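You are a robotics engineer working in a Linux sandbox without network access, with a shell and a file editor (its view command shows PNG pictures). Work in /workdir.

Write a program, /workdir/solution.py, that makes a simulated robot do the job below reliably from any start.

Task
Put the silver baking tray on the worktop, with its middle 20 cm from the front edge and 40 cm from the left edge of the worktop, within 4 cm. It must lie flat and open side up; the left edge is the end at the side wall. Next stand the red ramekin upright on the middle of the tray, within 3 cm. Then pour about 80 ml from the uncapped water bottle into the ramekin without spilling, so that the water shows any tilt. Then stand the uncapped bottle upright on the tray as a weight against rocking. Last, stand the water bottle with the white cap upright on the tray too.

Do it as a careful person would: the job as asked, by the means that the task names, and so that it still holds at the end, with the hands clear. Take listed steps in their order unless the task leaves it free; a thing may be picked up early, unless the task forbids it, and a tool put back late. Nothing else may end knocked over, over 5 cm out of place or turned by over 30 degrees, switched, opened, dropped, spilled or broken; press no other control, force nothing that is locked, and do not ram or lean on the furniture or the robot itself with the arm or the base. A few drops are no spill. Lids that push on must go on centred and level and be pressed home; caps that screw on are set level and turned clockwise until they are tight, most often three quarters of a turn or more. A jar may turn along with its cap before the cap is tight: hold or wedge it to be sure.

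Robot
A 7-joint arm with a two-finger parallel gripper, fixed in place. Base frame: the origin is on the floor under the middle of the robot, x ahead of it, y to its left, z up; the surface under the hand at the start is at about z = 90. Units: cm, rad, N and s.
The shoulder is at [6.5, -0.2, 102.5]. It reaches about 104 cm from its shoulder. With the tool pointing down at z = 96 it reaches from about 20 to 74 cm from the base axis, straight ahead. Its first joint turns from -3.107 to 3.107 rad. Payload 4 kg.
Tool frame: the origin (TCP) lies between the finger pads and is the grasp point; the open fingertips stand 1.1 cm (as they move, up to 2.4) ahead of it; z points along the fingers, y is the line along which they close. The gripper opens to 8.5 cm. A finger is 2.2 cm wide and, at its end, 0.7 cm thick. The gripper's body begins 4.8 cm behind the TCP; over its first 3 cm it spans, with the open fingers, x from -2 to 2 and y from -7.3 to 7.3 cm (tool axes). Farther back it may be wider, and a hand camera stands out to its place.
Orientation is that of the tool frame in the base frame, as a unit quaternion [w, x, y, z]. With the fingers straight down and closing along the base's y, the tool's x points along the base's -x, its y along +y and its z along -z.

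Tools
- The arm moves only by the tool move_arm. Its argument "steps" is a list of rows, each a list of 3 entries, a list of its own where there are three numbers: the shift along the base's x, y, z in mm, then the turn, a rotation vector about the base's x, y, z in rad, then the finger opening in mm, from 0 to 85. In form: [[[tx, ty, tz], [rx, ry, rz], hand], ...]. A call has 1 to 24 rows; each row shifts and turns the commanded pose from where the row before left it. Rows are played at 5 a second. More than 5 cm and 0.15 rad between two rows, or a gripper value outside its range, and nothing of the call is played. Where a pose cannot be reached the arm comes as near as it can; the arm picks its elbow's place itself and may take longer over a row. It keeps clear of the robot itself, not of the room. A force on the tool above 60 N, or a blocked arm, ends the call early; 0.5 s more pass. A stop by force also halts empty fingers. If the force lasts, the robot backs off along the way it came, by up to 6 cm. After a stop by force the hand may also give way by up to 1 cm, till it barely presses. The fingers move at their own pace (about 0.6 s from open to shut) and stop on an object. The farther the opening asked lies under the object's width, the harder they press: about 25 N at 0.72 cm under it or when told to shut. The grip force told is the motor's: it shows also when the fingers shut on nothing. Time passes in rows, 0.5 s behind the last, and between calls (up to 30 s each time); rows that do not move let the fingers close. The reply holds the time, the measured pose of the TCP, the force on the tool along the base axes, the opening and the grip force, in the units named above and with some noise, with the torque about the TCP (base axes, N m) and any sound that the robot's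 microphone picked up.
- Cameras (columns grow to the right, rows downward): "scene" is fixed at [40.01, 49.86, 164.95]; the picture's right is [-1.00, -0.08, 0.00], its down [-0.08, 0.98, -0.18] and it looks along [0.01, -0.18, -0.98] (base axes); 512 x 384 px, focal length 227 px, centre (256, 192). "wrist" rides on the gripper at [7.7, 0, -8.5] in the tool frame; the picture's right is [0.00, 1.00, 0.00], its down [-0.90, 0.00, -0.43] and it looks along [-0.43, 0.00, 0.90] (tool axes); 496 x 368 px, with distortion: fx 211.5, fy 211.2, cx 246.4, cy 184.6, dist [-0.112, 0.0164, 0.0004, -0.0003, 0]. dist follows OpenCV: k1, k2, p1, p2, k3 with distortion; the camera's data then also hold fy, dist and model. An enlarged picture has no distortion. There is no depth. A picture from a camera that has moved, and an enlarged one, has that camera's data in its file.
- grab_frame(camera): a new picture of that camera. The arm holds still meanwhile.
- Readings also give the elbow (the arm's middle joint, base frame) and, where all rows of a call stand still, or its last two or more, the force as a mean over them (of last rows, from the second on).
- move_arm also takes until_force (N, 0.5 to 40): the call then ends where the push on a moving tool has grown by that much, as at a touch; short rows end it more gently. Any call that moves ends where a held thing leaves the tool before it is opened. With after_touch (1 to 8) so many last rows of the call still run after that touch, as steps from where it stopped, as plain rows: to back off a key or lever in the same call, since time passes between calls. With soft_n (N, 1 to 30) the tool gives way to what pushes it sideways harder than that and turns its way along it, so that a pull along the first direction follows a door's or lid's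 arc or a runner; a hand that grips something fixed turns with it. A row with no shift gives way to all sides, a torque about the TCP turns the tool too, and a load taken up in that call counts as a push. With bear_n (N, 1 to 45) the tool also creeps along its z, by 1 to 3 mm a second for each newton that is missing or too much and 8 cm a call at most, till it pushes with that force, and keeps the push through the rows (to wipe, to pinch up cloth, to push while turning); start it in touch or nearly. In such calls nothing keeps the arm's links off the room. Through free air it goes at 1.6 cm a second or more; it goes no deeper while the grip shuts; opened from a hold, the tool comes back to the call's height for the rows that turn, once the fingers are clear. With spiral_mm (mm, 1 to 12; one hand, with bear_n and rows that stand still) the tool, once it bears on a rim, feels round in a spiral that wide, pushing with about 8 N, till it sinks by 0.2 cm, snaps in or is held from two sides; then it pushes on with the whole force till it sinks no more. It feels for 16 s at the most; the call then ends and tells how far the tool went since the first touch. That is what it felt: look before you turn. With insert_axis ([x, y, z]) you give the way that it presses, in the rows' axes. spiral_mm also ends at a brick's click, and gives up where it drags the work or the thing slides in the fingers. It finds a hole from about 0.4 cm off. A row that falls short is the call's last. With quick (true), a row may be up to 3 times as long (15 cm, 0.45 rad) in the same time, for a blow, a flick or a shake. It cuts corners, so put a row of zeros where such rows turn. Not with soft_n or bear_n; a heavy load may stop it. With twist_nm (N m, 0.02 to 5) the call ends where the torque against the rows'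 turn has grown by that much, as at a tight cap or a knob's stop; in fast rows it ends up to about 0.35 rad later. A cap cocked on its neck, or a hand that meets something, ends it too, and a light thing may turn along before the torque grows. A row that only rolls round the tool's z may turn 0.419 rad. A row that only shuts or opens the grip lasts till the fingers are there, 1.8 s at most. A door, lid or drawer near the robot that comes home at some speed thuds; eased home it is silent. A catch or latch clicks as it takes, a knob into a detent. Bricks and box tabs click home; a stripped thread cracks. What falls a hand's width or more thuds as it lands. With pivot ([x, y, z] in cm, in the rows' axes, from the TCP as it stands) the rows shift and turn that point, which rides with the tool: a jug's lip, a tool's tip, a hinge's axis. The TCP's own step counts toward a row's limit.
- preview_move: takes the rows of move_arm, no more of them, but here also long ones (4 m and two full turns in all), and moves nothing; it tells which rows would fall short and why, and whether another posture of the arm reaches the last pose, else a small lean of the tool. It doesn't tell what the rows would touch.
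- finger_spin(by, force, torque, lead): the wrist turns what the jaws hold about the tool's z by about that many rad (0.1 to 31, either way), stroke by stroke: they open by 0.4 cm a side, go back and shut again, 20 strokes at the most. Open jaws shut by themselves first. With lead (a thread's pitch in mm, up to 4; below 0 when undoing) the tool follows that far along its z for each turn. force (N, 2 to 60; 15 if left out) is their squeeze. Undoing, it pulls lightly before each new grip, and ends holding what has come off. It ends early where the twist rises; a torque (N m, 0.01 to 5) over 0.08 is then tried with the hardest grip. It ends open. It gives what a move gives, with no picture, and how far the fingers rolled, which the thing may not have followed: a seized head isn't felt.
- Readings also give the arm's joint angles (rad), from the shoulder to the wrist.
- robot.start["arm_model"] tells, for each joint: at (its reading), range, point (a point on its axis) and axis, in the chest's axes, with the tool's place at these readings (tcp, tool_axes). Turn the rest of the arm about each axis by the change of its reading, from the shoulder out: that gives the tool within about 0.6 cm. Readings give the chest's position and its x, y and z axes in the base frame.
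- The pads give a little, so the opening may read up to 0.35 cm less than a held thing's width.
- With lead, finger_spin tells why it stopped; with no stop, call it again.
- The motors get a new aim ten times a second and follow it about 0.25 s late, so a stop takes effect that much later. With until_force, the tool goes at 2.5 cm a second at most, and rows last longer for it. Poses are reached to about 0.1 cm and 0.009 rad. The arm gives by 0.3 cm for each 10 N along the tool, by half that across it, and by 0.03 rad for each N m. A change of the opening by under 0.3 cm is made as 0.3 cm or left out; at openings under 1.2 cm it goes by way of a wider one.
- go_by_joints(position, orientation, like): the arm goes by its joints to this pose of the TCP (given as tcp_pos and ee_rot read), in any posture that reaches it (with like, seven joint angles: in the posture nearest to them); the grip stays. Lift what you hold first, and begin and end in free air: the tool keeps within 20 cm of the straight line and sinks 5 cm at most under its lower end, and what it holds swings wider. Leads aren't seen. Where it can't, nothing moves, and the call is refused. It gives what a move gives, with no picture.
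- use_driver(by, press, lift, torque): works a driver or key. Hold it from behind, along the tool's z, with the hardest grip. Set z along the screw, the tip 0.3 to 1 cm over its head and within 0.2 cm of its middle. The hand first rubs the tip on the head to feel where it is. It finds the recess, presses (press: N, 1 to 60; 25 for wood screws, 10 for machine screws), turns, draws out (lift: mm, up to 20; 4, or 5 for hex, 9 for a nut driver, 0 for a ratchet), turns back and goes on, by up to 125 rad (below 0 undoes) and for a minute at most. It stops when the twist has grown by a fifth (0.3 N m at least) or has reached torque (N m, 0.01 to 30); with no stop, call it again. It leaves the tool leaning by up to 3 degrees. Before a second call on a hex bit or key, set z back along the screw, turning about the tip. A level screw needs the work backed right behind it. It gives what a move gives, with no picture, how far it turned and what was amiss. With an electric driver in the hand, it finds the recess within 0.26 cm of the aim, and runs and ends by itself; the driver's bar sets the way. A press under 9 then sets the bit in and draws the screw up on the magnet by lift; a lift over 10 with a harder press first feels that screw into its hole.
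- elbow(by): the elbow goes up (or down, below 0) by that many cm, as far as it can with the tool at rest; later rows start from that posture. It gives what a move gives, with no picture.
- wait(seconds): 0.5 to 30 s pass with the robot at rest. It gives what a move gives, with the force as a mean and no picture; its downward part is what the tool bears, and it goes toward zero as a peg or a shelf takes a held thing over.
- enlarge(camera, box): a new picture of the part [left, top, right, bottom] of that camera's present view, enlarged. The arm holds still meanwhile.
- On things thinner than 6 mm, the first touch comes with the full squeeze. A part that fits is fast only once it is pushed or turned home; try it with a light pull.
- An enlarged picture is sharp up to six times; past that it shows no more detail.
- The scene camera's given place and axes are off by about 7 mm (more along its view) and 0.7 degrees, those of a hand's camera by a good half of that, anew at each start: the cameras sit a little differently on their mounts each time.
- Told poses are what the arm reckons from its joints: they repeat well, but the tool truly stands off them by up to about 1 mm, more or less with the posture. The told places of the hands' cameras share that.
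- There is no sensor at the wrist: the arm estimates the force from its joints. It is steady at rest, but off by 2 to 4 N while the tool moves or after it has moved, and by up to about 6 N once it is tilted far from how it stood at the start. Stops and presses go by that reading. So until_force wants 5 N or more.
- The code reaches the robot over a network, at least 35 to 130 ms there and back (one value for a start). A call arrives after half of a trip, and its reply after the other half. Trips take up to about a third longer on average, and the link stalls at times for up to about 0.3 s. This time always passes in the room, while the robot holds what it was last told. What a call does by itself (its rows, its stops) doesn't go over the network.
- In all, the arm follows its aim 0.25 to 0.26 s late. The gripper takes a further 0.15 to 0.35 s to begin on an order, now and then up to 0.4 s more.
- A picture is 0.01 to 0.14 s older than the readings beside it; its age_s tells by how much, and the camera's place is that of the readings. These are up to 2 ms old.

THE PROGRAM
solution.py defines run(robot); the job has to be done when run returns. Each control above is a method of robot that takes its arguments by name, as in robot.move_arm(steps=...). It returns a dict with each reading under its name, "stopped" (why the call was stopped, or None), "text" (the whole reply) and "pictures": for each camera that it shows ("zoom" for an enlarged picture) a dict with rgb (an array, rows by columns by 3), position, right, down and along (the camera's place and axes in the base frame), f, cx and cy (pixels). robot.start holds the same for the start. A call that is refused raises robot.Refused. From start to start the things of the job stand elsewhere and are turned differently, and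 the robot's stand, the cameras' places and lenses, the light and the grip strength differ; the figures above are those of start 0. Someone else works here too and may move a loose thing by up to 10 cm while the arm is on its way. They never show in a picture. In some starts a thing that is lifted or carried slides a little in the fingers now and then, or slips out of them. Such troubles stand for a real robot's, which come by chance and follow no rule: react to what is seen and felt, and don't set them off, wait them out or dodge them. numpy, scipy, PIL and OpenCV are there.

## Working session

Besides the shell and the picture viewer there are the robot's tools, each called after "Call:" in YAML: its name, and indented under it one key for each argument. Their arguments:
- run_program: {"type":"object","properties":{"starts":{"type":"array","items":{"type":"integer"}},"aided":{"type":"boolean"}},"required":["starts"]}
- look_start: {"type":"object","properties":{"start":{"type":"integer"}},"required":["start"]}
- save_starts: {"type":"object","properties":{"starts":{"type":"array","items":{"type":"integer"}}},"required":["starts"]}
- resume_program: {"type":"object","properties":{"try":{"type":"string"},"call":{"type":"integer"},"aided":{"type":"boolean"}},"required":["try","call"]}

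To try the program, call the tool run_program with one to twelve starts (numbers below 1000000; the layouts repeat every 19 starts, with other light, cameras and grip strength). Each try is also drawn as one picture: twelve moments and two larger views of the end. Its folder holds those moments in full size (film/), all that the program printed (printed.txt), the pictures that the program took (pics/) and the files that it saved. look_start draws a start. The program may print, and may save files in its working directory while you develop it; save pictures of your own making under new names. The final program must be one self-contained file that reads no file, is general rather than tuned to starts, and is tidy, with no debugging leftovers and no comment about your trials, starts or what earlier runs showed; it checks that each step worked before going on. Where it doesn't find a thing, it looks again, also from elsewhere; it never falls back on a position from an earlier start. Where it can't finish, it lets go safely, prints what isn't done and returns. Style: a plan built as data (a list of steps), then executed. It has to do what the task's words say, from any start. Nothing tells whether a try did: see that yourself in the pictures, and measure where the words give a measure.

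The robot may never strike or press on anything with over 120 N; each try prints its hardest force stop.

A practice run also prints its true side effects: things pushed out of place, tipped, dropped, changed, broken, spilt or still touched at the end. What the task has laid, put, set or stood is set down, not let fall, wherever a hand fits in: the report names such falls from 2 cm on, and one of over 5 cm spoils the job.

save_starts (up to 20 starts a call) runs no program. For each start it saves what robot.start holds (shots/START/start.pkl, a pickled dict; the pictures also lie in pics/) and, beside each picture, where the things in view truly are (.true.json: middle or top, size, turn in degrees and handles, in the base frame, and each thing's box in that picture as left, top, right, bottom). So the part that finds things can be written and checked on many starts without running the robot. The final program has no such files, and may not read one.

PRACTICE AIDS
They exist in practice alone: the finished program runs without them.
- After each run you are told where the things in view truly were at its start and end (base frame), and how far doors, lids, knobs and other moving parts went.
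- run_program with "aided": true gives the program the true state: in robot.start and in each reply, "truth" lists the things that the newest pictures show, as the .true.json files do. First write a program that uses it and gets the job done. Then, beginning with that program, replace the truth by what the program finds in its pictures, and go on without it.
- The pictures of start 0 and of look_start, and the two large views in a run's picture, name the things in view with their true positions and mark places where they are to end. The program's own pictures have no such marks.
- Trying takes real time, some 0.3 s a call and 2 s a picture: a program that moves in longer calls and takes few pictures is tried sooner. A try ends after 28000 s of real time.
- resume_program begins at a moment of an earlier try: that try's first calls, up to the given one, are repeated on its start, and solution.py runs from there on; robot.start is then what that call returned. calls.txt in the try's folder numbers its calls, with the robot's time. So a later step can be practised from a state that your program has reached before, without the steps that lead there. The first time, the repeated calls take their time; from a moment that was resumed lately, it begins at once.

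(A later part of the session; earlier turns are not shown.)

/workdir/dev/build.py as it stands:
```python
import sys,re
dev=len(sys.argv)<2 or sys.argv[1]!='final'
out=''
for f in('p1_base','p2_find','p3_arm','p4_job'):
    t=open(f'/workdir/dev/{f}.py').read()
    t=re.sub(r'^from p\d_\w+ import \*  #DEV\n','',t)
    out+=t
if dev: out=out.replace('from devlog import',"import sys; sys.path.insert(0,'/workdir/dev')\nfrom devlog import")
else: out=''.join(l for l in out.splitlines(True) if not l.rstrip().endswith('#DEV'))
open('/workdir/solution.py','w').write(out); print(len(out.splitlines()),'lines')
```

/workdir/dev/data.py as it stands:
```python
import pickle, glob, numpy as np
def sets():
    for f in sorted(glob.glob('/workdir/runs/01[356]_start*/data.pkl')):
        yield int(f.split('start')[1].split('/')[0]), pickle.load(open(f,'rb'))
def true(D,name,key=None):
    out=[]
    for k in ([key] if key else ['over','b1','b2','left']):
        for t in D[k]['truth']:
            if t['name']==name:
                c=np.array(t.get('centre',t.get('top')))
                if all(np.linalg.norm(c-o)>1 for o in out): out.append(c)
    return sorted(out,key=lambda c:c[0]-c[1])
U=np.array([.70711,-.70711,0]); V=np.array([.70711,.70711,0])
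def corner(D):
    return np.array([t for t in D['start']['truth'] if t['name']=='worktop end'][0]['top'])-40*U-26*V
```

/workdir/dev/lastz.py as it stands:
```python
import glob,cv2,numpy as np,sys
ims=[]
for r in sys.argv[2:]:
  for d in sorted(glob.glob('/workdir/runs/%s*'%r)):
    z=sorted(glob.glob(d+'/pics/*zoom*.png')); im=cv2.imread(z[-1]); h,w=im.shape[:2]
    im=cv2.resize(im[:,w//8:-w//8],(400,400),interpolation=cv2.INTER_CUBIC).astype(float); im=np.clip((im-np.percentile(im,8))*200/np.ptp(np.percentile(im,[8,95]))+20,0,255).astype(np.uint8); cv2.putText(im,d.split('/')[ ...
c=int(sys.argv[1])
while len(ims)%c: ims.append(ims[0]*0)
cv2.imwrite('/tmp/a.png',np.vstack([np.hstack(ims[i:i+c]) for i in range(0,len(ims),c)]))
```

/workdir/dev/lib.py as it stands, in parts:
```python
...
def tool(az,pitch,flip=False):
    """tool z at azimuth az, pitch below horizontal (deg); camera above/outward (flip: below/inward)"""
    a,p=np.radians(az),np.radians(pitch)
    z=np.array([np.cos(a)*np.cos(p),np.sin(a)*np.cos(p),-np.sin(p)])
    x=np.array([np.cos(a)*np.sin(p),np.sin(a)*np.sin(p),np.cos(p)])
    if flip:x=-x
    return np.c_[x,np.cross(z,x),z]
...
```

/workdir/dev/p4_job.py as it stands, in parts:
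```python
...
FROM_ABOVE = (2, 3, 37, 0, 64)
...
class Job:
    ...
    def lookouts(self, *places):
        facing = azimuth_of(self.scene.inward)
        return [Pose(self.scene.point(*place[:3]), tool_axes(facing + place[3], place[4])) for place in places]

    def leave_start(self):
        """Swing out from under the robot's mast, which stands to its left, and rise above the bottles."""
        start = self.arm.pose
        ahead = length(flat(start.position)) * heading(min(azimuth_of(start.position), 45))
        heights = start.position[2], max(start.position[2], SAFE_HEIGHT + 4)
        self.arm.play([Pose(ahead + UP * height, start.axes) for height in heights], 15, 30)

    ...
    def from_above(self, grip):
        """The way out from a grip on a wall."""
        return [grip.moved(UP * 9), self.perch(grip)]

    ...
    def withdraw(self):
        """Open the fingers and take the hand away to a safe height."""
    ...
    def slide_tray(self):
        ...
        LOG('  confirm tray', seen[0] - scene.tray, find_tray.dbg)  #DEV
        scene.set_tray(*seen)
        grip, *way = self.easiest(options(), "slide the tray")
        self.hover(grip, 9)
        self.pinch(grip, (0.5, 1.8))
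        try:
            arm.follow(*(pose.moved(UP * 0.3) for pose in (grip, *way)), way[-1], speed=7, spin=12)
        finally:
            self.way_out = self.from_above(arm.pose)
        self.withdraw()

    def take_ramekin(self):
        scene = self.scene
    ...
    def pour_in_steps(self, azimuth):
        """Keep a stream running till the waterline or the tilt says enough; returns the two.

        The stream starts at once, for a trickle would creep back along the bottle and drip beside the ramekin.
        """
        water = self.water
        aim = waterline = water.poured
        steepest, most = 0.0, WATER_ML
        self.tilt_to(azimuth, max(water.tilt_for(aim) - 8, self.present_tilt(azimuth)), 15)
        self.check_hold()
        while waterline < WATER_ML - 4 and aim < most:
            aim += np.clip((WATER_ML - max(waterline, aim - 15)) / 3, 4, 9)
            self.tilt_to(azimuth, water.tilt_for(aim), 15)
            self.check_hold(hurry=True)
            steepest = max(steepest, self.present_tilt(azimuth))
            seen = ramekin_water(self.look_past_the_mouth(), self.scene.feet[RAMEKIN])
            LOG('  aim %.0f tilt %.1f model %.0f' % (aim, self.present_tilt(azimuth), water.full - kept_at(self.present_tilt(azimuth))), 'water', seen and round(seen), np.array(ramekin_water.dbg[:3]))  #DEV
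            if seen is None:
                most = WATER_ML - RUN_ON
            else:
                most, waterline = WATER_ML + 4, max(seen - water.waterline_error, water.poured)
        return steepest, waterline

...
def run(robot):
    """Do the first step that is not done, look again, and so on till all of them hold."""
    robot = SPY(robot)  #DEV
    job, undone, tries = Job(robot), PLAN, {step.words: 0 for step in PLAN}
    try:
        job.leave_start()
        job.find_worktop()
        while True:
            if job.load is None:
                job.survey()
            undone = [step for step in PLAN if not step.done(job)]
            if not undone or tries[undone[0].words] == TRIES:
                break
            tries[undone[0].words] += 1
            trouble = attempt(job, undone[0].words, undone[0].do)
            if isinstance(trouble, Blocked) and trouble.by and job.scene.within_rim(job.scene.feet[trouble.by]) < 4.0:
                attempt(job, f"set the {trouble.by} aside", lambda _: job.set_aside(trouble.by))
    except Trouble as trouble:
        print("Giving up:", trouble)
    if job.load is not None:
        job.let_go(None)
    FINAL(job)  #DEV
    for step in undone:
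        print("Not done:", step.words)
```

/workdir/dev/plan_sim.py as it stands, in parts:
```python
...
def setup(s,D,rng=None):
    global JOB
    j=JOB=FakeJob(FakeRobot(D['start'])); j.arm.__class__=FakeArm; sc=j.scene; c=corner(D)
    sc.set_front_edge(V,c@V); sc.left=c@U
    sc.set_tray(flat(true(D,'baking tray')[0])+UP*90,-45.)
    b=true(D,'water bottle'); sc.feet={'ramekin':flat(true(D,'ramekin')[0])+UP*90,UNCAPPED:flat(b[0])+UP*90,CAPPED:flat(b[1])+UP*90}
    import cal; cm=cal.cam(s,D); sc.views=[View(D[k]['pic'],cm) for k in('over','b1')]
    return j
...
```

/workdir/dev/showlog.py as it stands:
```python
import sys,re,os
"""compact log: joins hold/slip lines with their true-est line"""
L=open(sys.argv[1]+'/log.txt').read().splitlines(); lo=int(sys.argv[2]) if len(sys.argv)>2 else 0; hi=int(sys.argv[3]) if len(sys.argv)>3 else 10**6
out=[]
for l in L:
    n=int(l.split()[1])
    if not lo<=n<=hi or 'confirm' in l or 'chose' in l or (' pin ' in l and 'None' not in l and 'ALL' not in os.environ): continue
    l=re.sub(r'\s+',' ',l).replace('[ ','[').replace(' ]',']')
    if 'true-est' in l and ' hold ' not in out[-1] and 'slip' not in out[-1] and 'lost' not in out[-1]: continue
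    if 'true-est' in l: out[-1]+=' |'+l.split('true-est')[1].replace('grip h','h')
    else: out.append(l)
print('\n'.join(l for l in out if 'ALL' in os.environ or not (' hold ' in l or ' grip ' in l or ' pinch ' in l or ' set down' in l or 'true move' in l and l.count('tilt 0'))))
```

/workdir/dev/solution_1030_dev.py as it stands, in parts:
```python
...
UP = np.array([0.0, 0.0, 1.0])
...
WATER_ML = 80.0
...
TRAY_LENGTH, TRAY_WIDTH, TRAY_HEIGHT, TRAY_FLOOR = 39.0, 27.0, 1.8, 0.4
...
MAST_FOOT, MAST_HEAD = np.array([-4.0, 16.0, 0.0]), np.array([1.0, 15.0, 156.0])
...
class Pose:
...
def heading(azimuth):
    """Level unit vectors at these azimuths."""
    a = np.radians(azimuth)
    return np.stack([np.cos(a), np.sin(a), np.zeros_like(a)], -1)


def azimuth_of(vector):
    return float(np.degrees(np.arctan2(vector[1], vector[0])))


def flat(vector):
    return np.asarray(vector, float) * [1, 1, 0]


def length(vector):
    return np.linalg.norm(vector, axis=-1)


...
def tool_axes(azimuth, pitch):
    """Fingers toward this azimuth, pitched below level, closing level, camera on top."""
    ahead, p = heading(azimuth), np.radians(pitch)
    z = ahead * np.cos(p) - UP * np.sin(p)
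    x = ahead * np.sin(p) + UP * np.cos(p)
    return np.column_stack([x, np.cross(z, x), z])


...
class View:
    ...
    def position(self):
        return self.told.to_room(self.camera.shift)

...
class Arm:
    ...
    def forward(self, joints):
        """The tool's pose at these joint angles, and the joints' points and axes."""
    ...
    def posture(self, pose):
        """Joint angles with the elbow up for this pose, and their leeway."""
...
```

Call:
run_program:
  starts: [225,226,230,214,231,232,233,234]

```text
start 225: the program ran to its end; ended at 263 s after 178 calls; force stops 0; side effects: none; picture: runs/046_start225/film.png
truly, at the start (base frame, cm): baking tray middle [43.1, 43.1, 90.9], turned -45.0 degrees; worktop end top [24.7, 50.2, 90.0], turned -45.0 degrees; ramekin middle [28.7, 14.7, 92.3], turned -132.0 degrees; baking sheet top [43.1, 43.1, 90.4], turned -45.0 degrees; water bottle middle [46.9, 4.7, 99.6], turned 145.0 degrees; water bottle middle [55.6, -0.9, 99.6], turned -146.0 degrees; bottle cap middle [55.6, -0.9, 108.9], turned -146.0 degrees
truly, at the end (base frame, cm): baking tray middle [20.6, 45.9, 90.9], turned -45.0 degrees; ramekin middle [20.6, 45.6, 92.7], turned -123.0 degrees; baking sheet top [20.6, 45.9, 90.4], turned -45.0 degrees; water bottle middle [33.0, 41.6, 100.0], turned -172.0 degrees; water bottle middle [24.7, 32.8, 100.0], turned -86.0 degrees; bottle cap middle [24.7, 32.8, 109.3], turned -86.0 degrees; dial middle [-7.8, 60.1, 94.8], turned to 0.0 degrees (shut 0.0, open 355.0)
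truly, parts that move: dial turns from 0 (shut) to 355 (open) degrees: 0 at the start, 0 to 0 on the way, 0 at the end; right tin cupboard door turns from 0 (shut) to 85 (open) degrees: 0 at the start, 0 to 0 on the way, 0 at the end; top tool unit drawer slides from 0 (shut) to 475 (open) mm: 0 at the start, 0 to 0 on the way, 0 at the end; microwave timer dial turns from 0 (shut) to 300 (open) degrees: 0 at the start, 0 to 0 on the way, 0 at the end; second tool unit drawer slides from 0 (shut) to 475 (open) mm: 0 at the start, 0 to 0 on the way, 0 at the end
poured: tilt 81.4 gives 96, waterline 86, bottle 88
The ramekin holds about 88 ml

start 226: the program ran to its end; ended at 275 s after 167 calls; force stops 0; side effects: none; picture: runs/046_start226/film.png
truly, at the start (base frame, cm): baking tray middle [50.2, 43.1, 90.9], turned -45.0 degrees; worktop end top [31.8, 50.2, 90.0], turned -45.0 degrees; ramekin middle [42.0, 18.2, 92.3], turned -150.0 degrees; baking sheet top [50.2, 43.1, 90.4], turned -45.0 degrees; water bottle middle [46.0, 4.7, 99.6], turned -112.0 degrees; water bottle middle [59.1, 14.1, 99.6], turned 10.0 degrees; bottle cap middle [59.1, 14.1, 108.9], turned 10.0 degrees; bottle cap middle [65.8, -9.2, 90.7], turned -45.0 degrees
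truly, at the end (base frame, cm): baking tray middle [27.6, 45.6, 90.9], turned -45.0 degrees; worktop end top [31.8, 50.2, 90.0], turned -45.0 degrees; ramekin middle [27.3, 45.3, 92.7], turned -150.0 degrees; baking sheet top [27.6, 45.6, 90.4], turned -45.0 degrees; water bottle middle [39.8, 41.3, 100.0], turned -81.0 degrees; water bottle middle [31.8, 32.6, 100.0], turned 54.0 degrees; bottle cap middle [31.8, 32.6, 109.3], turned 54.0 degrees; dial middle [-0.7, 60.1, 94.8], turned to 0.0 degrees (shut 0.0, open 355.0)
truly, parts that move: dial turns from 0 (shut) to 355 (open) degrees: 0 at the start, 0 to 0 on the way, 0 at the end; top tool unit drawer slides from 0 (shut) to 475 (open) mm: 0 at the start, 0 to 0 on the way, 0 at the end
! slip 0.79 [-0.62  0.32  2.61]
poured: tilt 80.6 gives 85, waterline 86, bottle 85
The ramekin holds about 85 ml
! slip 0.71 [-0.33  0.06 -0.  ]

start 230: the program ran to its end; ended at 270 s after 175 calls; force stops 0; side effects: none; picture: runs/046_start230/film.png
truly, at the start (base frame, cm): baking tray middle [43.1, 43.2, 90.9], turned -45.0 degrees; worktop end top [24.7, 50.2, 90.0], turned -45.0 degrees; ramekin middle [39.3, 16.7, 92.3], turned 148.0 degrees; baking sheet top [43.1, 43.2, 90.4], turned -45.0 degrees; water bottle middle [43.2, 4.3, 99.6], turned -115.0 degrees; water bottle middle [56.2, 5.7, 99.6], turned 23.0 degrees; bottle cap middle [56.2, 5.7, 108.9], turned 23.0 degrees; bottle cap middle [58.7, -9.2, 90.7], turned -45.0 degrees
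truly, at the end (base frame, cm): baking tray middle [20.6, 46.0, 90.9], turned -45.0 degrees; worktop end top [24.7, 50.2, 90.0], turned -45.0 degrees; ramekin middle [20.5, 45.7, 92.7], turned 148.0 degrees; baking sheet top [20.6, 46.0, 90.4], turned -45.0 degrees; water bottle middle [33.0, 41.8, 100.0], turned -76.0 degrees; water bottle middle [24.9, 33.0, 100.0], turned 74.0 degrees; bottle cap middle [24.9, 33.0, 109.3], turned 74.0 degrees; dial middle [-7.8, 60.1, 94.8], turned to 0.0 degrees (shut 0.0, open 355.0)
truly, parts that move: dial turns from 0 (shut) to 355 (open) degrees: 0 at the start, 0 to 0 on the way, 0 at the end; spray bottle trigger turns from 0 (shut) to 20 (open) degrees: -0 at the start, -0 to -0 on the way, -0 at the end; top tool unit drawer slides from 0 (shut) to 475 (open) mm: 0 at the start, 0 to 0 on the way, 0 at the end; microwave timer dial turns from 0 (shut) to 300 (open) degrees: 0 at the start, 0 to 0 on the way, 0 at the end; microwave power dial turns from 0 (shut) to 180 (open) degrees: 180 at the start, 180 to 180 on the way, 180 at the end
! slip 0.82 [-0.27  0.28  2.26]
poured: tilt 80.7 gives 87, waterline 86, bottle 88
The ramekin holds about 87 ml

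start 214: the program ran to its end; ended at 270 s after 180 calls; force stops 0; side effects: none; picture: runs/046_start214/film.png
truly, at the start (base frame, cm): baking tray middle [46.6, 53.8, 90.9], turned -45.0 degrees; worktop end top [28.3, 60.8, 90.0], turned -45.0 degrees; ramekin middle [35.1, 26.8, 92.3], turned 4.0 degrees; baking sheet top [46.6, 53.8, 90.4], turned -45.0 degrees; water bottle middle [48.6, 13.2, 99.6], turned -125.0 degrees; water bottle middle [69.5, 14.0, 99.6], turned -53.0 degrees; bottle cap middle [69.5, 14.0, 108.9], turned -53.0 degrees
truly, at the end (base frame, cm): baking tray middle [24.1, 56.6, 90.9], turned -45.0 degrees; worktop end top [28.3, 60.8, 90.0], turned -45.0 degrees; ramekin middle [24.2, 56.1, 92.7], turned 5.0 degrees; baking sheet top [24.1, 56.6, 90.4], turned -45.0 degrees; water bottle middle [36.6, 52.3, 100.0], turned -91.0 degrees; water bottle middle [28.6, 43.3, 100.0], turned -11.0 degrees; bottle cap middle [28.6, 43.3, 109.3], turned -11.0 degrees; dial middle [-4.3, 70.7, 94.8], turned to 0.0 degrees (shut 0.0, open 355.0)
truly, parts that move: dial turns from 0 (shut) to 355 (open) degrees: 0 at the start, 0 to 0 on the way, 0 at the end; top tool unit drawer slides from 0 (shut) to 475 (open) mm: 0 at the start, 0 to 0 on the way, 0 at the end; microwave timer dial turns from 0 (shut) to 300 (open) degrees: 0 at the start, 0 to 0 on the way, 0 at the end
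! slip 0.78 [-0.33  0.18  0.96]
poured: tilt 80.6 gives 83, waterline 77, bottle 77
The ramekin holds about 77 ml

start 231: the program ran to its end; ended at 311 s after 201 calls; force stops 0; side effects: none; picture: runs/046_start231/film.png
truly, at the start (base frame, cm): baking tray middle [47.9, 48.2, 90.9], turned 134.0 degrees; worktop end top [28.3, 53.8, 90.0], turned -45.0 degrees; ramekin middle [36.3, 18.7, 92.3], turned 39.0 degrees; baking sheet top [47.9, 48.2, 90.4], turned 134.0 degrees; water bottle middle [46.7, 14.2, 99.6], turned -45.0 degrees; water bottle middle [53.7, 18.7, 99.6], turned -42.0 degrees; bottle cap middle [53.7, 18.7, 108.9], turned -42.0 degrees; bottle cap middle [62.2, -5.6, 90.7], turned -45.0 degrees
truly, at the end (base frame, cm): baking tray middle [24.1, 49.4, 90.9], turned 135.0 degrees; worktop end top [28.3, 53.8, 90.0], turned -45.0 degrees; ramekin middle [23.9, 49.2, 92.7], turned 37.0 degrees; baking sheet top [24.1, 49.4, 90.4], turned 135.0 degrees; water bottle middle [36.4, 45.2, 100.0], turned -23.0 degrees; water bottle middle [28.3, 36.4, 100.0], turned -1.0 degrees; bottle cap middle [28.3, 36.4, 109.3], turned -1.0 degrees; dial middle [-4.3, 63.6, 94.8], turned to 0.0 degrees (shut 0.0, open 355.0); kitchen timer middle [-4.3, 63.6, 91.7], turned -30.0 degrees
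truly, parts that move: dial turns from 0 (shut) to 355 (open) degrees: 0 at the start, 0 to 0 on the way, 0 at the end; top tool unit drawer slides from 0 (shut) to 475 (open) mm: 0 at the start, 0 to 0 on the way, 0 at the end; microwave timer dial turns from 0 (shut) to 300 (open) degrees: 0 at the start, 0 to 0 on the way, 0 at the end
! slip 0.64 [-3.63  0.31  1.41]
Could not yet pour 80 ml into the ramekin: the uncapped bottle slid in the fingers as it was lifted
poured: tilt 80.9 gives 89, waterline 78, bottle 82
The ramekin holds about 82 ml

start 232: the program ran to its end; ended at 250 s after 171 calls; force stops 0; side effects: none; picture: runs/046_start232/film.png
truly, at the start (base frame, cm): baking tray middle [50.2, 50.2, 90.9], turned -45.0 degrees; worktop end top [31.8, 57.3, 90.0], turned -45.0 degrees; ramekin middle [41.7, 25.9, 92.3], turned -79.0 degrees; baking sheet top [50.2, 50.2, 90.4], turned -45.0 degrees; water bottle middle [51.2, 15.3, 99.6], turned 170.0 degrees; water bottle middle [63.9, 18.3, 99.6], turned 14.0 degrees; bottle cap middle [63.9, 18.3, 108.9], turned 14.0 degrees; bottle cap middle [65.8, -2.1, 90.7], turned -45.0 degrees
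truly, at the end (base frame, cm): baking tray middle [27.2, 53.1, 90.9], turned -45.0 degrees; worktop end top [31.8, 57.3, 90.0], turned -45.0 degrees; ramekin middle [27.3, 52.7, 92.7], turned -78.0 degrees; baking sheet top [27.2, 53.1, 90.4], turned -45.0 degrees; water bottle middle [39.4, 48.6, 100.0], turned -163.0 degrees; water bottle middle [31.5, 39.8, 100.0], turned 50.0 degrees; bottle cap middle [31.5, 39.8, 109.3], turned 50.0 degrees; dial middle [-0.7, 67.2, 94.8], turned to 0.0 degrees (shut 0.0, open 355.0); kitchen timer middle [-0.7, 67.2, 91.7], turned -30.0 degrees
truly, parts that move: dial turns from 0 (shut) to 355 (open) degrees: 0 at the start, 0 to 0 on the way, 0 at the end; spray bottle trigger turns from 0 (shut) to 20 (open) degrees: -0 at the start, -0 to -0 on the way, -0 at the end; top tool unit drawer slides from 0 (shut) to 475 (open) mm: 0 at the start, 0 to 0 on the way, 0 at the end
poured: tilt 81.3 gives 94, waterline 75, bottle 77
The ramekin holds about 77 ml

start 233: the program ran to its end; ended at 254 s after 172 calls; force stops 0; side effects: none; picture: runs/046_start233/film.png
truly, at the start (base frame, cm): baking tray middle [46.7, 53.7, 90.9], turned -45.0 degrees; worktop end top [28.3, 60.8, 90.0], turned -45.0 degrees; ramekin middle [35.1, 26.8, 92.3], turned 4.0 degrees; baking sheet top [46.7, 53.7, 90.4], turned -45.0 degrees; water bottle middle [48.6, 13.2, 99.6], turned -125.0 degrees; water bottle middle [69.5, 13.9, 99.6], turned -53.0 degrees
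truly, at the end (base frame, cm): baking tray middle [24.0, 56.7, 90.9], turned -45.0 degrees; worktop end top [28.3, 60.8, 90.0], turned -45.0 degrees; ramekin middle [23.8, 56.1, 92.7], turned 4.0 degrees; baking sheet top [24.0, 56.7, 90.4], turned -45.0 degrees; water bottle middle [36.4, 52.5, 100.0], turned -86.0 degrees; water bottle middle [28.2, 43.8, 100.0], turned -8.0 degrees; bottle cap middle [28.2, 43.8, 109.3], turned -8.0 degrees; dial middle [-4.2, 70.7, 94.8], turned to 0.0 degrees (shut 0.0, open 355.0)
truly, parts that move: dial turns from 0 (shut) to 355 (open) degrees: 0 at the start, 0 to 0 on the way, 0 at the end; top tool unit drawer slides from 0 (shut) to 475 (open) mm: 0 at the start, 0 to 0 on the way, 0 at the end; microwave timer dial turns from 0 (shut) to 300 (open) degrees: 0 at the start, 0 to 0 on the way, 0 at the end
poured: tilt 80.8 gives 89, waterline 80, bottle 79
The ramekin holds about 80 ml

start 234: the program ran to its end; ended at 277 s after 175 calls; force stops 0; side effects: none; picture: runs/046_start234/film.png
truly, at the start (base frame, cm): baking tray middle [46.7, 46.7, 90.9], turned -45.0 degrees; worktop end top [28.3, 53.7, 90.0], turned -45.0 degrees; ramekin middle [38.1, 25.4, 92.3], turned 130.0 degrees; baking sheet top [46.7, 46.7, 90.4], turned -45.0 degrees; water bottle middle [45.1, 7.9, 99.6], turned 110.0 degrees; water bottle middle [61.3, 4.0, 99.6], turned 144.0 degrees; dial middle [-4.2, 63.6, 94.8], turned to 0.0 degrees (shut 0.0, open 355.0)
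truly, at the end (base frame, cm): baking tray middle [24.0, 49.7, 90.9], turned -45.0 degrees; worktop end top [28.3, 53.7, 90.0], turned -45.0 degrees; ramekin middle [23.9, 49.4, 92.7], turned 128.0 degrees; baking sheet top [24.0, 49.7, 90.4], turned -45.0 degrees; water bottle middle [36.3, 45.5, 100.0], turned 150.0 degrees; water bottle middle [28.4, 36.6, 100.0], turned -161.0 degrees; bottle cap middle [28.4, 36.6, 109.3], turned -161.0 degrees; dial middle [-4.2, 63.6, 94.8], turned to 0.0 degrees (shut 0.0, open 355.0)
truly, parts that move: dial turns from 0 (shut) to 355 (open) degrees: 0 at the start, 0 to 0 on the way, 0 at the end; top tool unit drawer slides from 0 (shut) to 475 (open) mm: 0 at the start, 0 to 0 on the way, 0 at the end; microwave timer dial turns from 0 (shut) to 300 (open) degrees: 0 at the start, 0 to 0 on the way, 0 at the end; microwave power dial turns from 0 (shut) to 180 (open) degrees: 180 at the start, 180 to 180 on the way, 180 at the end; second tool unit drawer slides from 0 (shut) to 475 (open) mm: 0 at the start, 0 to 0 on the way, 0 at the end
! stopped go_by_joints the arm was blocked (arm near the robot's body); the commanded pose is now the measured
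! swings wider [ 13.65  32.64 118.83] [ 26.3   23.37 127.  ]
! slip 0.77 [-0.36  0.32  3.2 ]
poured: tilt 81.0 gives 91, waterline 82, bottle 84
The ramekin holds about 84 ml
```

```bash
cd /workdir && python3 dev/lastz.py 4 046 && python3 dev/showlog.py runs/046_start234 | head -30; grep -n "" runs/046_start234/calls.txt | sed -n 1,30p | cut -c1-220; for s in 225 230; do python3 dev/showlog.py runs/046_start$s | grep -E "aim|level|slip|poured"; done
```

```text
 21 7 worktop [-18.09 63.67 90.] 44.89234176609647 (257, np.float64(0.05593951576545031), array([0.53, -0.06, -0.84, 0.4 , -0.29, -0.12]))
 34 11 survey 2 tray [46.6 46.22] -44.7 [38.14 25.32] [45. 8.03] [61.28 4.05] [0.65 0.54] 0.36
 34 11 put the tray in its place
 62 23 ! stopped go_by_joints the arm was blocked (arm near the robot's body); the commanded pose is now the measured one
 62 23 ! swings wider [13.65 32.64 118.83] [26.3 23.37 127.]
 74 28 survey 2 tray [23.99 49.33] -45.1 [38.09 25.33] [45.02 8.05] [61.33 4.01] [0.66 0.53] 0.36
 74 28 stand the ramekin on the middle of the tray
 118 49 survey 2 tray [23.96 49.32] -45.0 [24.02 49.05] [45.04 8.03] [61.31 4.03] [0.66 0.53] 0.36
 118 49 pour 80 ml into the ramekin
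 151 79 level 14.66 401 ml 425/10
 154 81 ramekin [-0.06 0.24 0.] 0.68
 158 86 aim 9 tilt 74.4 model 9 water None [0.8 3.42 0.]
 159 89 aim 18 tilt 75.9 model 20 water None [0.8 0.92 0.07]
 161 92 aim 27 tilt 76.5 model 25 water None [0.8 1.32 0.08]
 162 95 aim 36 tilt 77.4 model 34 water 28 [0.8 1.4 0.11]
 163 98 aim 45 tilt 78.3 model 44 water None [0.8 1.6 0.1]
 164 101 aim 54 tilt 79.2 model 56 water 49 [0.8 1.86 0.15]
 165 104 aim 63 tilt 79.4 model 59 water 60 [0.8 2.1 0.16]
 166 107 aim 70 tilt 80.0 model 68 water 65 [0.8 2.2 0.18]
 168 110 aim 75 tilt 81.0 model 83 water 72 [0.8 2.36 0.19]
 169 113 aim 79 tilt 80.5 model 75 water 82 [0.8 2.58 0.18]
 178 118 ! slip 0.77 [-0.36 0.32 3.2]
 178 118 level 11.58 317 ml 166/55
 178 118 poured: tilt 81.0 gives 91, waterline 82, bottle 84
 178 118 stand the uncapped bottle on the tray
 208 130 survey 2 tray [24.02 49.44] -44.9 [24.01 49.05] [36.15 45.96] [61.33 4.02] [0.73 0.65] 0.36
 208 130 stand the capped bottle on the tray
 270 172 survey 2 tray [24.07 49.48] -45.1 [24.05 49.03] [36.12 45.97] [28.34 36.98] [0.73 0.72] 0.34
1:1 1.8 s move_arm
2:2 8.7 s go_by_joints
3:3 8.8 s grab_frame
4:4 16.4 s go_by_joints
5:5 16.5 s grab_frame
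6:6 20.8 s go_by_joints
7:7 20.9 s grab_frame
8:8 26.0 s go_by_joints
9:9 26.1 s grab_frame
10:10 33.7 s go_by_joints
11:11 33.8 s grab_frame
12:12 40.4 s go_by_joints
13:13 40.5 s grab_frame
14:14 42.6 s move_arm
15:15 43.7 s move_arm
16:16 46.1 s move_arm
17:17 48.1 s move_arm
18:18 53.5 s move_arm
19:19 54.3 s move_arm
20:20 56.8 s move_arm
21:21 58.8 s move_arm
22:22 60.4 s move_arm
23:23 62.1 s go_by_joints
24:24 64.3 s go_by_joints
25:25 66.8 s go_by_joints
26:26 67.0 s grab_frame
27:27 74.5 s go_by_joints
28:28 74.7 s grab_frame
29:29 80.8 s go_by_joints
30:30 80.9 s grab_frame
 144 81 level 14.62 400 ml 317/4
 151 88 aim 9 tilt 75.0 model 12 water None [0.8 0.84 0.05]
 152 91 aim 18 tilt 75.6 model 17 water None [0.8 0.88 0.07]
 152 94 aim 27 tilt 76.6 model 25 water None [0.8 1.18 0.08]
 154 97 aim 36 tilt 77.6 model 35 water None [0.8 1.22 0.08]
 154 100 aim 45 tilt 78.2 model 42 water 40 [0.79 1.66 0.11]
 156 103 aim 54 tilt 79.3 model 56 water 37 [0.79 1.6 0.14]
 156 106 aim 63 tilt 80.1 model 68 water 63 [0.8 2.16 0.18]
 157 109 aim 69 tilt 80.1 model 67 water 66 [0.79 2.24 0.17]
 158 112 aim 73 tilt 80.5 model 73 water 74 [0.8 2.4 0.17]
 159 115 aim 77 tilt 80.3 model 71 water 76 [0.79 2.44 0.17]
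 160 118 aim 81 tilt 81.4 model 88 water 86 [0.79 2.66 0.18]
 169 123 level 11.40 312 ml 209/51
 169 123 poured: tilt 81.4 gives 96, waterline 86, bottle 88
 137 69 ! slip 0.82 [-0.27 0.28 2.26]
 149 81 level 14.70 402 ml 364/27
 156 88 aim 9 tilt 74.0 model 7 water None [0.8 0.74 0.03]
 157 91 aim 18 tilt 75.4 model 17 water 9 [0.8 1. 0.12]
 158 94 aim 27 tilt 76.9 model 30 water 23 [0.8 1.3 0.12]
 159 97 aim 36 tilt 77.2 model 32 water 34 [0.8 1.54 0.11]
 160 100 aim 45 tilt 78.5 model 48 water 37 [0.79 1.6 0.11]
 161 103 aim 54 tilt 79.0 model 54 water 52 [0.8 1.92 0.16]
 162 106 aim 63 tilt 79.6 model 62 water 62 [0.79 2.14 0.18]
 163 109 aim 69 tilt 80.0 model 68 water 72 [0.79 2.36 0.19]
 164 112 aim 73 tilt 80.3 model 72 water 75 [0.79 2.42 0.18]
 166 115 aim 77 tilt 80.7 model 79 water 86 [0.79 2.66 0.21]
 175 120 level 11.46 314 ml 217/44
 175 120 poured: tilt 80.7 gives 87, waterline 86, bottle 88
```

View /tmp/a.png

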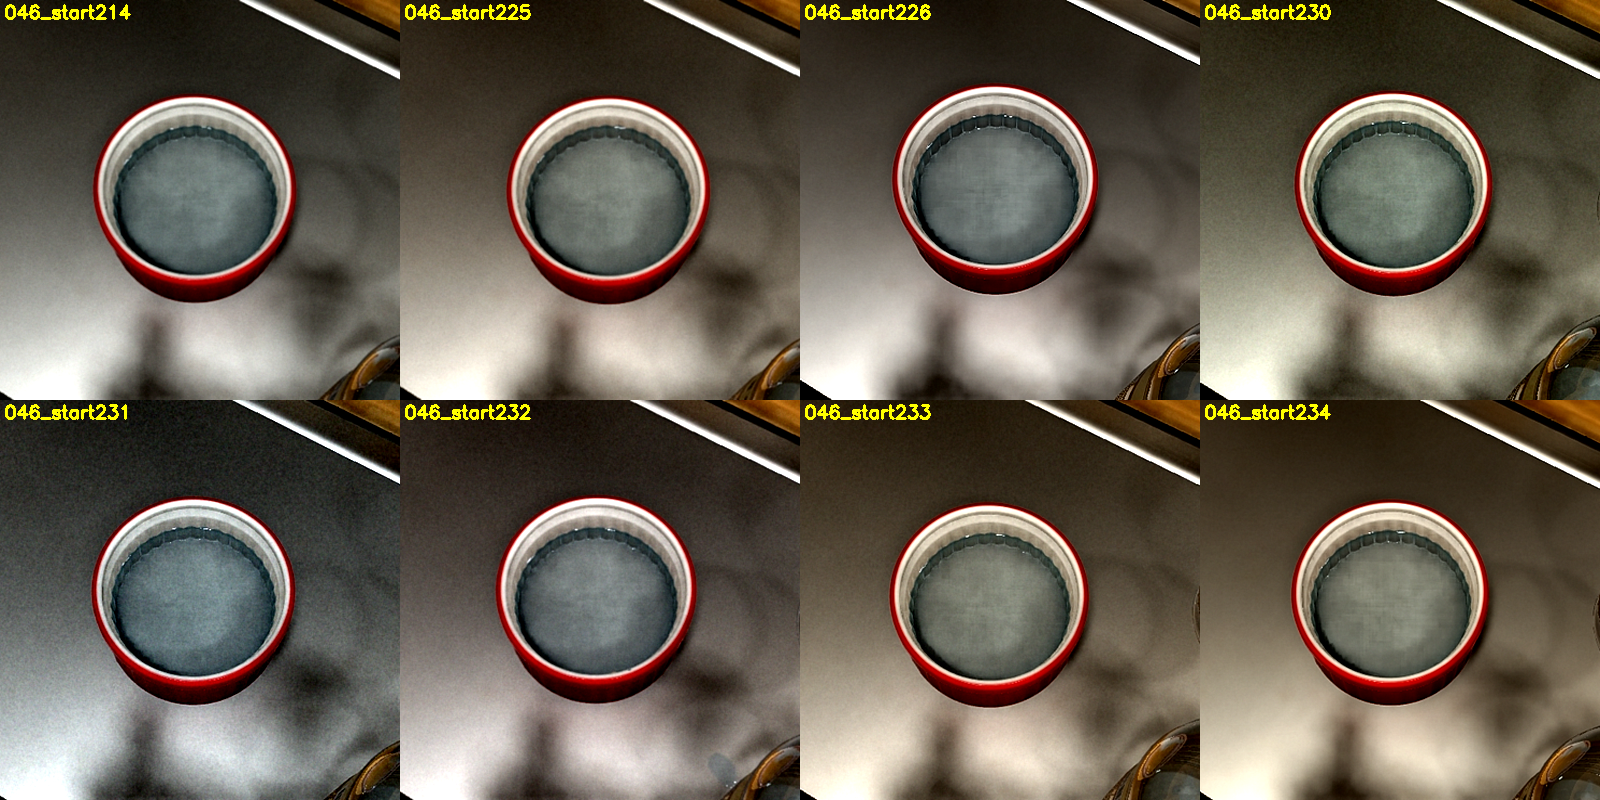

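```bash
cd /workdir && ls runs/046_start234 runs/046_start234/film; ALL=1 python3 dev/showlog.py runs/046_start232 | grep -E "aim|level|slip|poured|hold|ramekin " | sed -n 1,60p; grep -l "near the robot" runs/*/log.txt
```

```text
runs/046_start234:
calls.txt
film
film.png
log.txt
pics
printed.txt
solution.py

runs/046_start234/film:
00_0s.png
01_26s.png
02_46s.png
03_59s.png
04_81s.png
05_100s.png
06_125s.png
07_148s.png
08_176s.png
09_200s.png
10_235s.png
11_277s.png
 67 26 stand the ramekin on the middle of the tray
 128 67 hold 0.82 [-0.01 -0.01 -0.16]
 130 69 hold 0.81 [-0.01 -0.01 -0.18]
 132 71 hold 0.75 [-0.02 -0.02 -0.52]
 134 73 hold 0.79 [-0.01 -0.02 -0.21]
 136 75 hold 0.78 [-0.01 -0.02 -0.24]
 138 77 hold 0.78 [-0.01 -0.02 -0.26]
 138 77 level 14.60 400 ml 326/8
 141 79 hold 0.80 [-0.01 -0.01 -0.1]
 141 79 ramekin [0.06 0. 0.] 0.89
 143 81 hold 0.77 [-0.01 -0.01 0.02]
 144 83 hold 0.68 [0. -0.03 -0.03]
 144 84 aim 9 tilt 74.8 model 11 water None [0.8 0.84 0.04]
 145 86 hold 0.70 [-0. -0.04 -0.19]
 145 87 aim 18 tilt 76.0 model 19 water 5 [0.8 0.9 0.1]
 146 89 hold 0.68 [-0.01 -0.04 -0.29]
 146 90 aim 27 tilt 76.7 model 26 water 14 [0.79 1.1 0.11]
 147 92 hold 0.71 [-0.01 -0.03 -0.2]
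 147 93 aim 36 tilt 77.7 model 36 water 28 [0.79 1.4 0.12]
 148 95 hold 0.70 [-0.01 -0.04 -0.31]
 148 96 aim 45 tilt 78.7 model 47 water 29 [0.79 1.42 0.11]
 149 98 hold 0.70 [-0.01 -0.03 -0.22]
 149 99 aim 54 tilt 78.9 model 50 water 38 [0.79 1.62 0.14]
 150 101 hold 0.67 [-0.01 -0.07 -0.6]
 150 102 aim 63 tilt 80.4 model 72 water 43 [0.79 1.74 0.16]
 151 104 hold 0.70 [-0.01 -0.04 -0.33]
 151 105 aim 72 tilt 80.0 model 65 water 54 [0.79 1.98 0.19]
 152 107 hold 0.70 [-0.01 -0.04 -0.36]
 152 108 aim 80 tilt 80.8 model 78 water 65 [0.79 2.22 0.16]
 153 110 hold 0.69 [-0.01 -0.06 -0.44]
 153 111 aim 85 tilt 81.3 model 86 water 75 [0.79 2.42 0.18]
 162 116 hold 0.78 [-0.01 -0.01 -0.26]
 162 116 level 11.80 323 ml 244/59
 162 116 poured: tilt 81.3 gives 94, waterline 75, bottle 77
 164 118 hold 0.78 [-0. -0.01 -0.13]
 165 120 hold 0.76 [-0.01 -0.01 -0.04]
 209 148 hold 0.76 [-0.01 -0.01 -0.26]
 211 150 hold 0.76 [-0.01 -0. -0.05]
 212 152 hold 0.77 [-0.02 -0.01 -0.18]
 214 154 hold 0.70 [-0.02 -0.02 -0.34]
 216 156 hold 0.73 [-0.01 -0.01 -0.21]
 218 158 hold 0.76 [-0. -0.01 0.07]
 219 160 hold 0.78 [-0.01 -0.01 -0.02]
runs/030_start71/log.txt
runs/046_start234/log.txt
```

View /workdir/runs/046_start234/film.png

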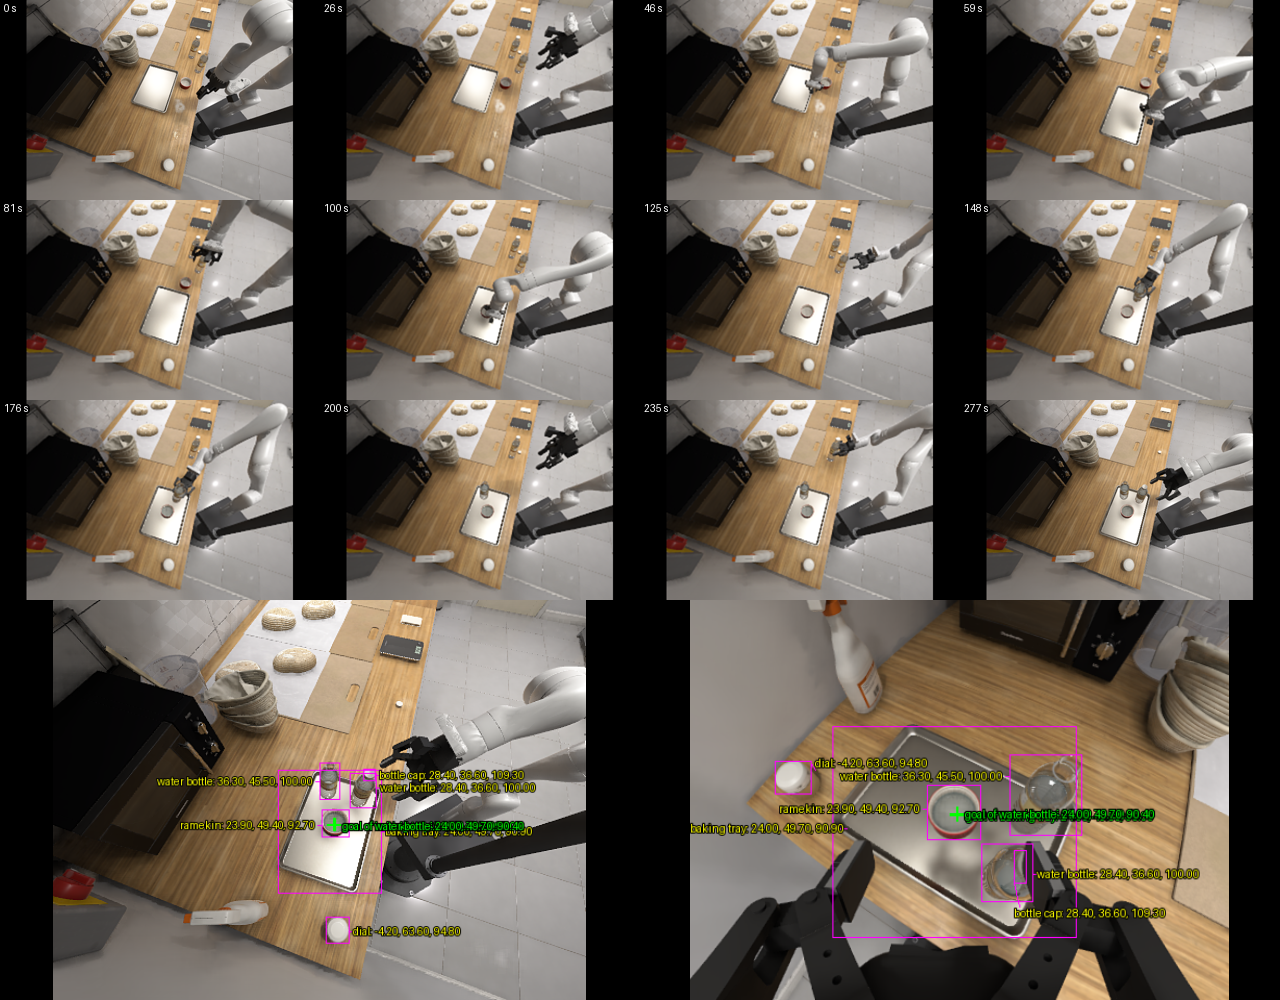

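```bash
cd /workdir && grep -B3 -A6 "near the robot" runs/030_start71/log.txt | cut -c1-200; cat dev/plan_sim.py | head -62; cat runs/046_start234/pics/026*.json | head -40 | tr -d '\n ' | cut -c1-600
```

```text
    2   1 ! stopped move_arm stopped in row 2: the arm was blocked (arm near the robot's body); the commanded pose is now the measured one
# offline check of the planner (no physics): true places, perfect moves
import sys,os,pickle; sys.path.insert(0,'/workdir/dev')
import devlog; LOGS=[]; devlog.LOG=lambda *a: LOGS.append(' '.join(map(str,a))); devlog.HELD=lambda *a:0
import p1_base
if 'PITCH' in os.environ: p1_base.BOTTLE_GRIP_PITCH=float(os.environ['PITCH'])
import p4_job; from p4_job import *
from data import *
class FakeRobot:
    class Refused(Exception): pass
    def __init__(s,start): s.start=start
class FakeArm(Arm):
    worst=9
    def travel(s,pose):
        m=s.posture(pose)[1]
        if m<0: raise Trouble('no way')
        s.pose=pose
    def play(s,poses,speed,spin,**k):
        for p in (poses[len(poses)//2],poses[-1]):
            m=s.posture(p)[1]
            if m<s.worst: s.worst=m; s.worst_at=sys._getframe(2).f_code.co_name
        s.pose=poses[-1]
    def feel(s,pose,force): s.pose=pose.moved(UP*1.5); return True
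    def grip(s,o): s.opening=o; return (1.0,25) if o==0 else (6.0,18)
    def wait(s,t): pass
class FakeJob(Job):
    def look(s): return None
    def check_hold(s,*a,**k): return None
    def gauge(s): return 400
    def pour_once(s,az):
        for b in(45,82,0): s.tilt_to(az,b,30)
        s.water.poured=80
    def survey(s): pass
    def pin_bottle(s,n): pass
FakeArm.holds_something=True
Scene.confirm=lambda *a,**k: True
p4_job.find_tray=lambda v,near,reach:(near,JOB.scene.tray_azimuth); p4_job.find_tray.dbg=0
def setup(s,D,rng=None):
    global JOB
    j=JOB=FakeJob(FakeRobot(D['start'])); j.arm.__class__=FakeArm; sc=j.scene; c=corner(D)
    sc.set_front_edge(V,c@V); sc.left=c@U
    sc.set_tray(flat(true(D,'baking tray')[0])+UP*90,-45.)
    b=true(D,'water bottle'); sc.feet={'ramekin':flat(true(D,'ramekin')[0])+UP*90,UNCAPPED:flat(b[0])+UP*90,CAPPED:flat(b[1])+UP*90}
    import cal; cm=cal.cam(s,D); sc.views=[View(D[k]['pic'],cm) for k in('over','b1')]
    return j
def go(j,before=None):
    n=0; notes=[]
    while n<14:
        un=[st for st in PLAN if not st.done(j)]
        if not un: return 'ok %d %s'%(n,notes)
        n+=1
        if before: before(j,PLAN.index(un[0]))
        tr=attempt(j,un[0].words,un[0].do)
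        if tr is None and un[0] is PLAN[0]: j.scene.set_tray(j.scene.tray_goal,-45.)
        if tr: notes.append('%s/%s'%(tr,getattr(tr,'by',0)))
        if isinstance(tr,Blocked) and tr.by and j.scene.within_rim(j.scene.feet[tr.by])<4:
            t2=attempt(j,'aside',lambda _:j.set_aside(tr.by)); notes.append('aside: %s'%t2)
    return 'FAIL %s'%notes[:3]
p4_job.print=lambda *a:0
if __name__=='__main__':
    for s,D in sets():
        LOGS.clear(); j=setup(s,D); r=go(j)
        print(s,r,'margin %.2f'%j.arm.worst,j.arm.worst_at,' '.join(l.split()[-1] for l in LOGS if 'chose' in l))cat: 'runs/046_start234/pics/026*.json': No such file or directory
```

```bash
cd /workdir && cat > dev/m4.py <<'EOF'
import sys; sys.path.insert(0,'/workdir/dev')
from plan_sim import *
# clearance from the mast at the end of the tray slide, for each layout
for s,D in sets():
    j=setup(s,D); sc=j.scene; a=j.arm
    az=azimuth_of(sc.along)
    grip=Pose(sc.tray_goal-(TRAY_WIDTH/2-.5)*heading(az+90)+UP*3,tool_axes(az+180,90))
    out=[]
    for p in [grip,*j.from_above(grip),j.lookouts(FROM_ABOVE)[0]]:
        q,m=a.posture(p); tool,pts,_=a.forward(q)
        links=np.vstack([np.linspace(pts[3],pts[5],8),np.linspace(pts[5],tool.position,8)])
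        out.append('%s head %.1f pole %.1f lim %.2f'%(p.position.round(0),length(links-MAST_HEAD).min(),length(flat(links-MAST_FOOT)).min(),min((q-a.limits[0]).min(),(a.limits[1]-q).min())))
    print(s,s%19,' | '.join(out[2:]))
EOF
python3 dev/m4.py; ls runs/046_start234/pics | head -30 | tr '\n' ' '
```

```text
38 0 [  15.00   47.00  117.00] head 17.8 pole 13.9 lim 0.24 | [  30.00   27.00  127.00] head 14.8 pole 18.2 lim 0.57
39 1 [  15.00   40.00  117.00] head 14.8 pole 13.7 lim 0.32 | [  26.00   23.00  127.00] head 14.1 pole 18.0 lim 0.53
40 2 [  11.00   37.00  117.00] head 13.1 pole 12.6 lim 0.35 | [  23.00   20.00  127.00] head 13.0 pole 17.4 lim 0.48
41 3 [  15.00   40.00  117.00] head 14.8 pole 13.8 lim 0.32 | [  26.00   23.00  127.00] head 14.1 pole 18.0 lim 0.53
42 4 [  18.00   44.00  117.00] head 17.0 pole 14.7 lim 0.28 | [  30.00   27.00  127.00] head 14.8 pole 18.2 lim 0.57
43 5 [  15.00   47.00  117.00] head 17.8 pole 13.9 lim 0.24 | [  30.00   27.00  127.00] head 14.8 pole 18.2 lim 0.57
44 6 [  15.00   40.00  117.00] head 14.8 pole 13.8 lim 0.32 | [  26.00   23.00  127.00] head 14.1 pole 18.0 lim 0.53
45 7 [  18.00   44.00  117.00] head 17.1 pole 14.7 lim 0.28 | [  30.00   27.00  127.00] head 14.8 pole 18.2 lim 0.57
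46 8 [  15.00   33.00  117.00] head 13.9 pole 14.2 lim 0.36 | [  23.00   20.00  127.00] head 13.0 pole 17.4 lim 0.48
47 9 [  15.00   40.00  117.00] head 14.8 pole 13.8 lim 0.32 | [  26.00   23.00  127.00] head 14.1 pole 18.0 lim 0.53
48 10 [  18.00   37.00  117.00] head 15.3 pole 15.0 lim 0.34 | [  26.00   23.00  127.00] head 14.0 pole 18.0 lim 0.53
49 11 [  18.00   37.00  117.00] head 15.3 pole 15.1 lim 0.34 | [  26.00   23.00  127.00] head 14.0 pole 18.0 lim 0.53
50 12 [  15.00   40.00  117.00] head 14.8 pole 13.8 lim 0.32 | [  26.00   23.00  127.00] head 14.1 pole 18.0 lim 0.53
51 13 [  11.00   44.00  117.00] head 15.1 pole 12.5 lim 0.29 | [  26.00   23.00  127.00] head 14.1 pole 18.0 lim 0.53
52 14 [  18.00   44.00  117.00] head 17.0 pole 14.7 lim 0.28 | [  30.00   27.00  127.00] head 14.8 pole 18.2 lim 0.57
53 15 [  15.00   40.00  117.00] head 14.8 pole 13.7 lim 0.32 | [  26.00   23.00  127.00] head 14.1 pole 18.0 lim 0.53
54 16 [  11.00   37.00  117.00] head 13.1 pole 12.6 lim 0.35 | [  23.00   20.00  127.00] head 13.0 pole 17.4 lim 0.48
55 17 [  18.00   37.00  117.00] head 15.3 pole 15.1 lim 0.34 | [  26.00   23.00  127.00] head 14.1 pole 18.0 lim 0.53
56 18 [  15.00   40.00  117.00] head 14.8 pole 13.7 lim 0.32 | [  26.00   23.00  127.00] head 14.1 pole 18.0 lim 0.53
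000_scene.json 000_scene.png 000_wrist.json 000_wrist.png 004_wrist.json 004_wrist.png 007_wrist.json 007_wrist.png 009_wrist.json 009_wrist.png 012_wrist.json 012_wrist.png 015_wrist.json 015_wrist.png 018_wrist.json 018_wrist.png 035_wrist.json 035_wrist.png 038_wrist.json 038_wrist.png 041_wrist.json 041_wrist.png 043_wrist.json 043_wrist.png 045_wrist.json 045_wrist.png 050_wrist.json 050_wrist.png 062_wrist.json 062_wrist.png 
```

```bash
cd /workdir && python3 - <<'EOF'
p='dev/p4_job.py'; t=open(p).read()
t=t.replace('''    def leave_start(self):
        """Swing out from under the robot's mast, which stands to its left, and rise above the bottles."""''','''    def clear_the_mast(self):
        """Swing out from under the robot's mast, which stands to its left, and rise above the bottles."""''')
t=t.replace("job.leave_start()","job.clear_the_mast()")
t=t.replace('''            self.way_out = self.from_above(arm.pose)
        self.withdraw()
''','''            self.way_out = self.from_above(arm.pose)
        self.withdraw()
        self.clear_the_mast()
''')
t=t.replace("while waterline < WATER_ML - 4 and aim < most:","while waterline < WATER_ML - 6 and aim < most:")
open(p,'w').write(t)
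EOF
grep -n "leave_start" dev/*.py | grep -v "old_\|solution_"; python3 dev/build.py
```

```text
1562 lines
```

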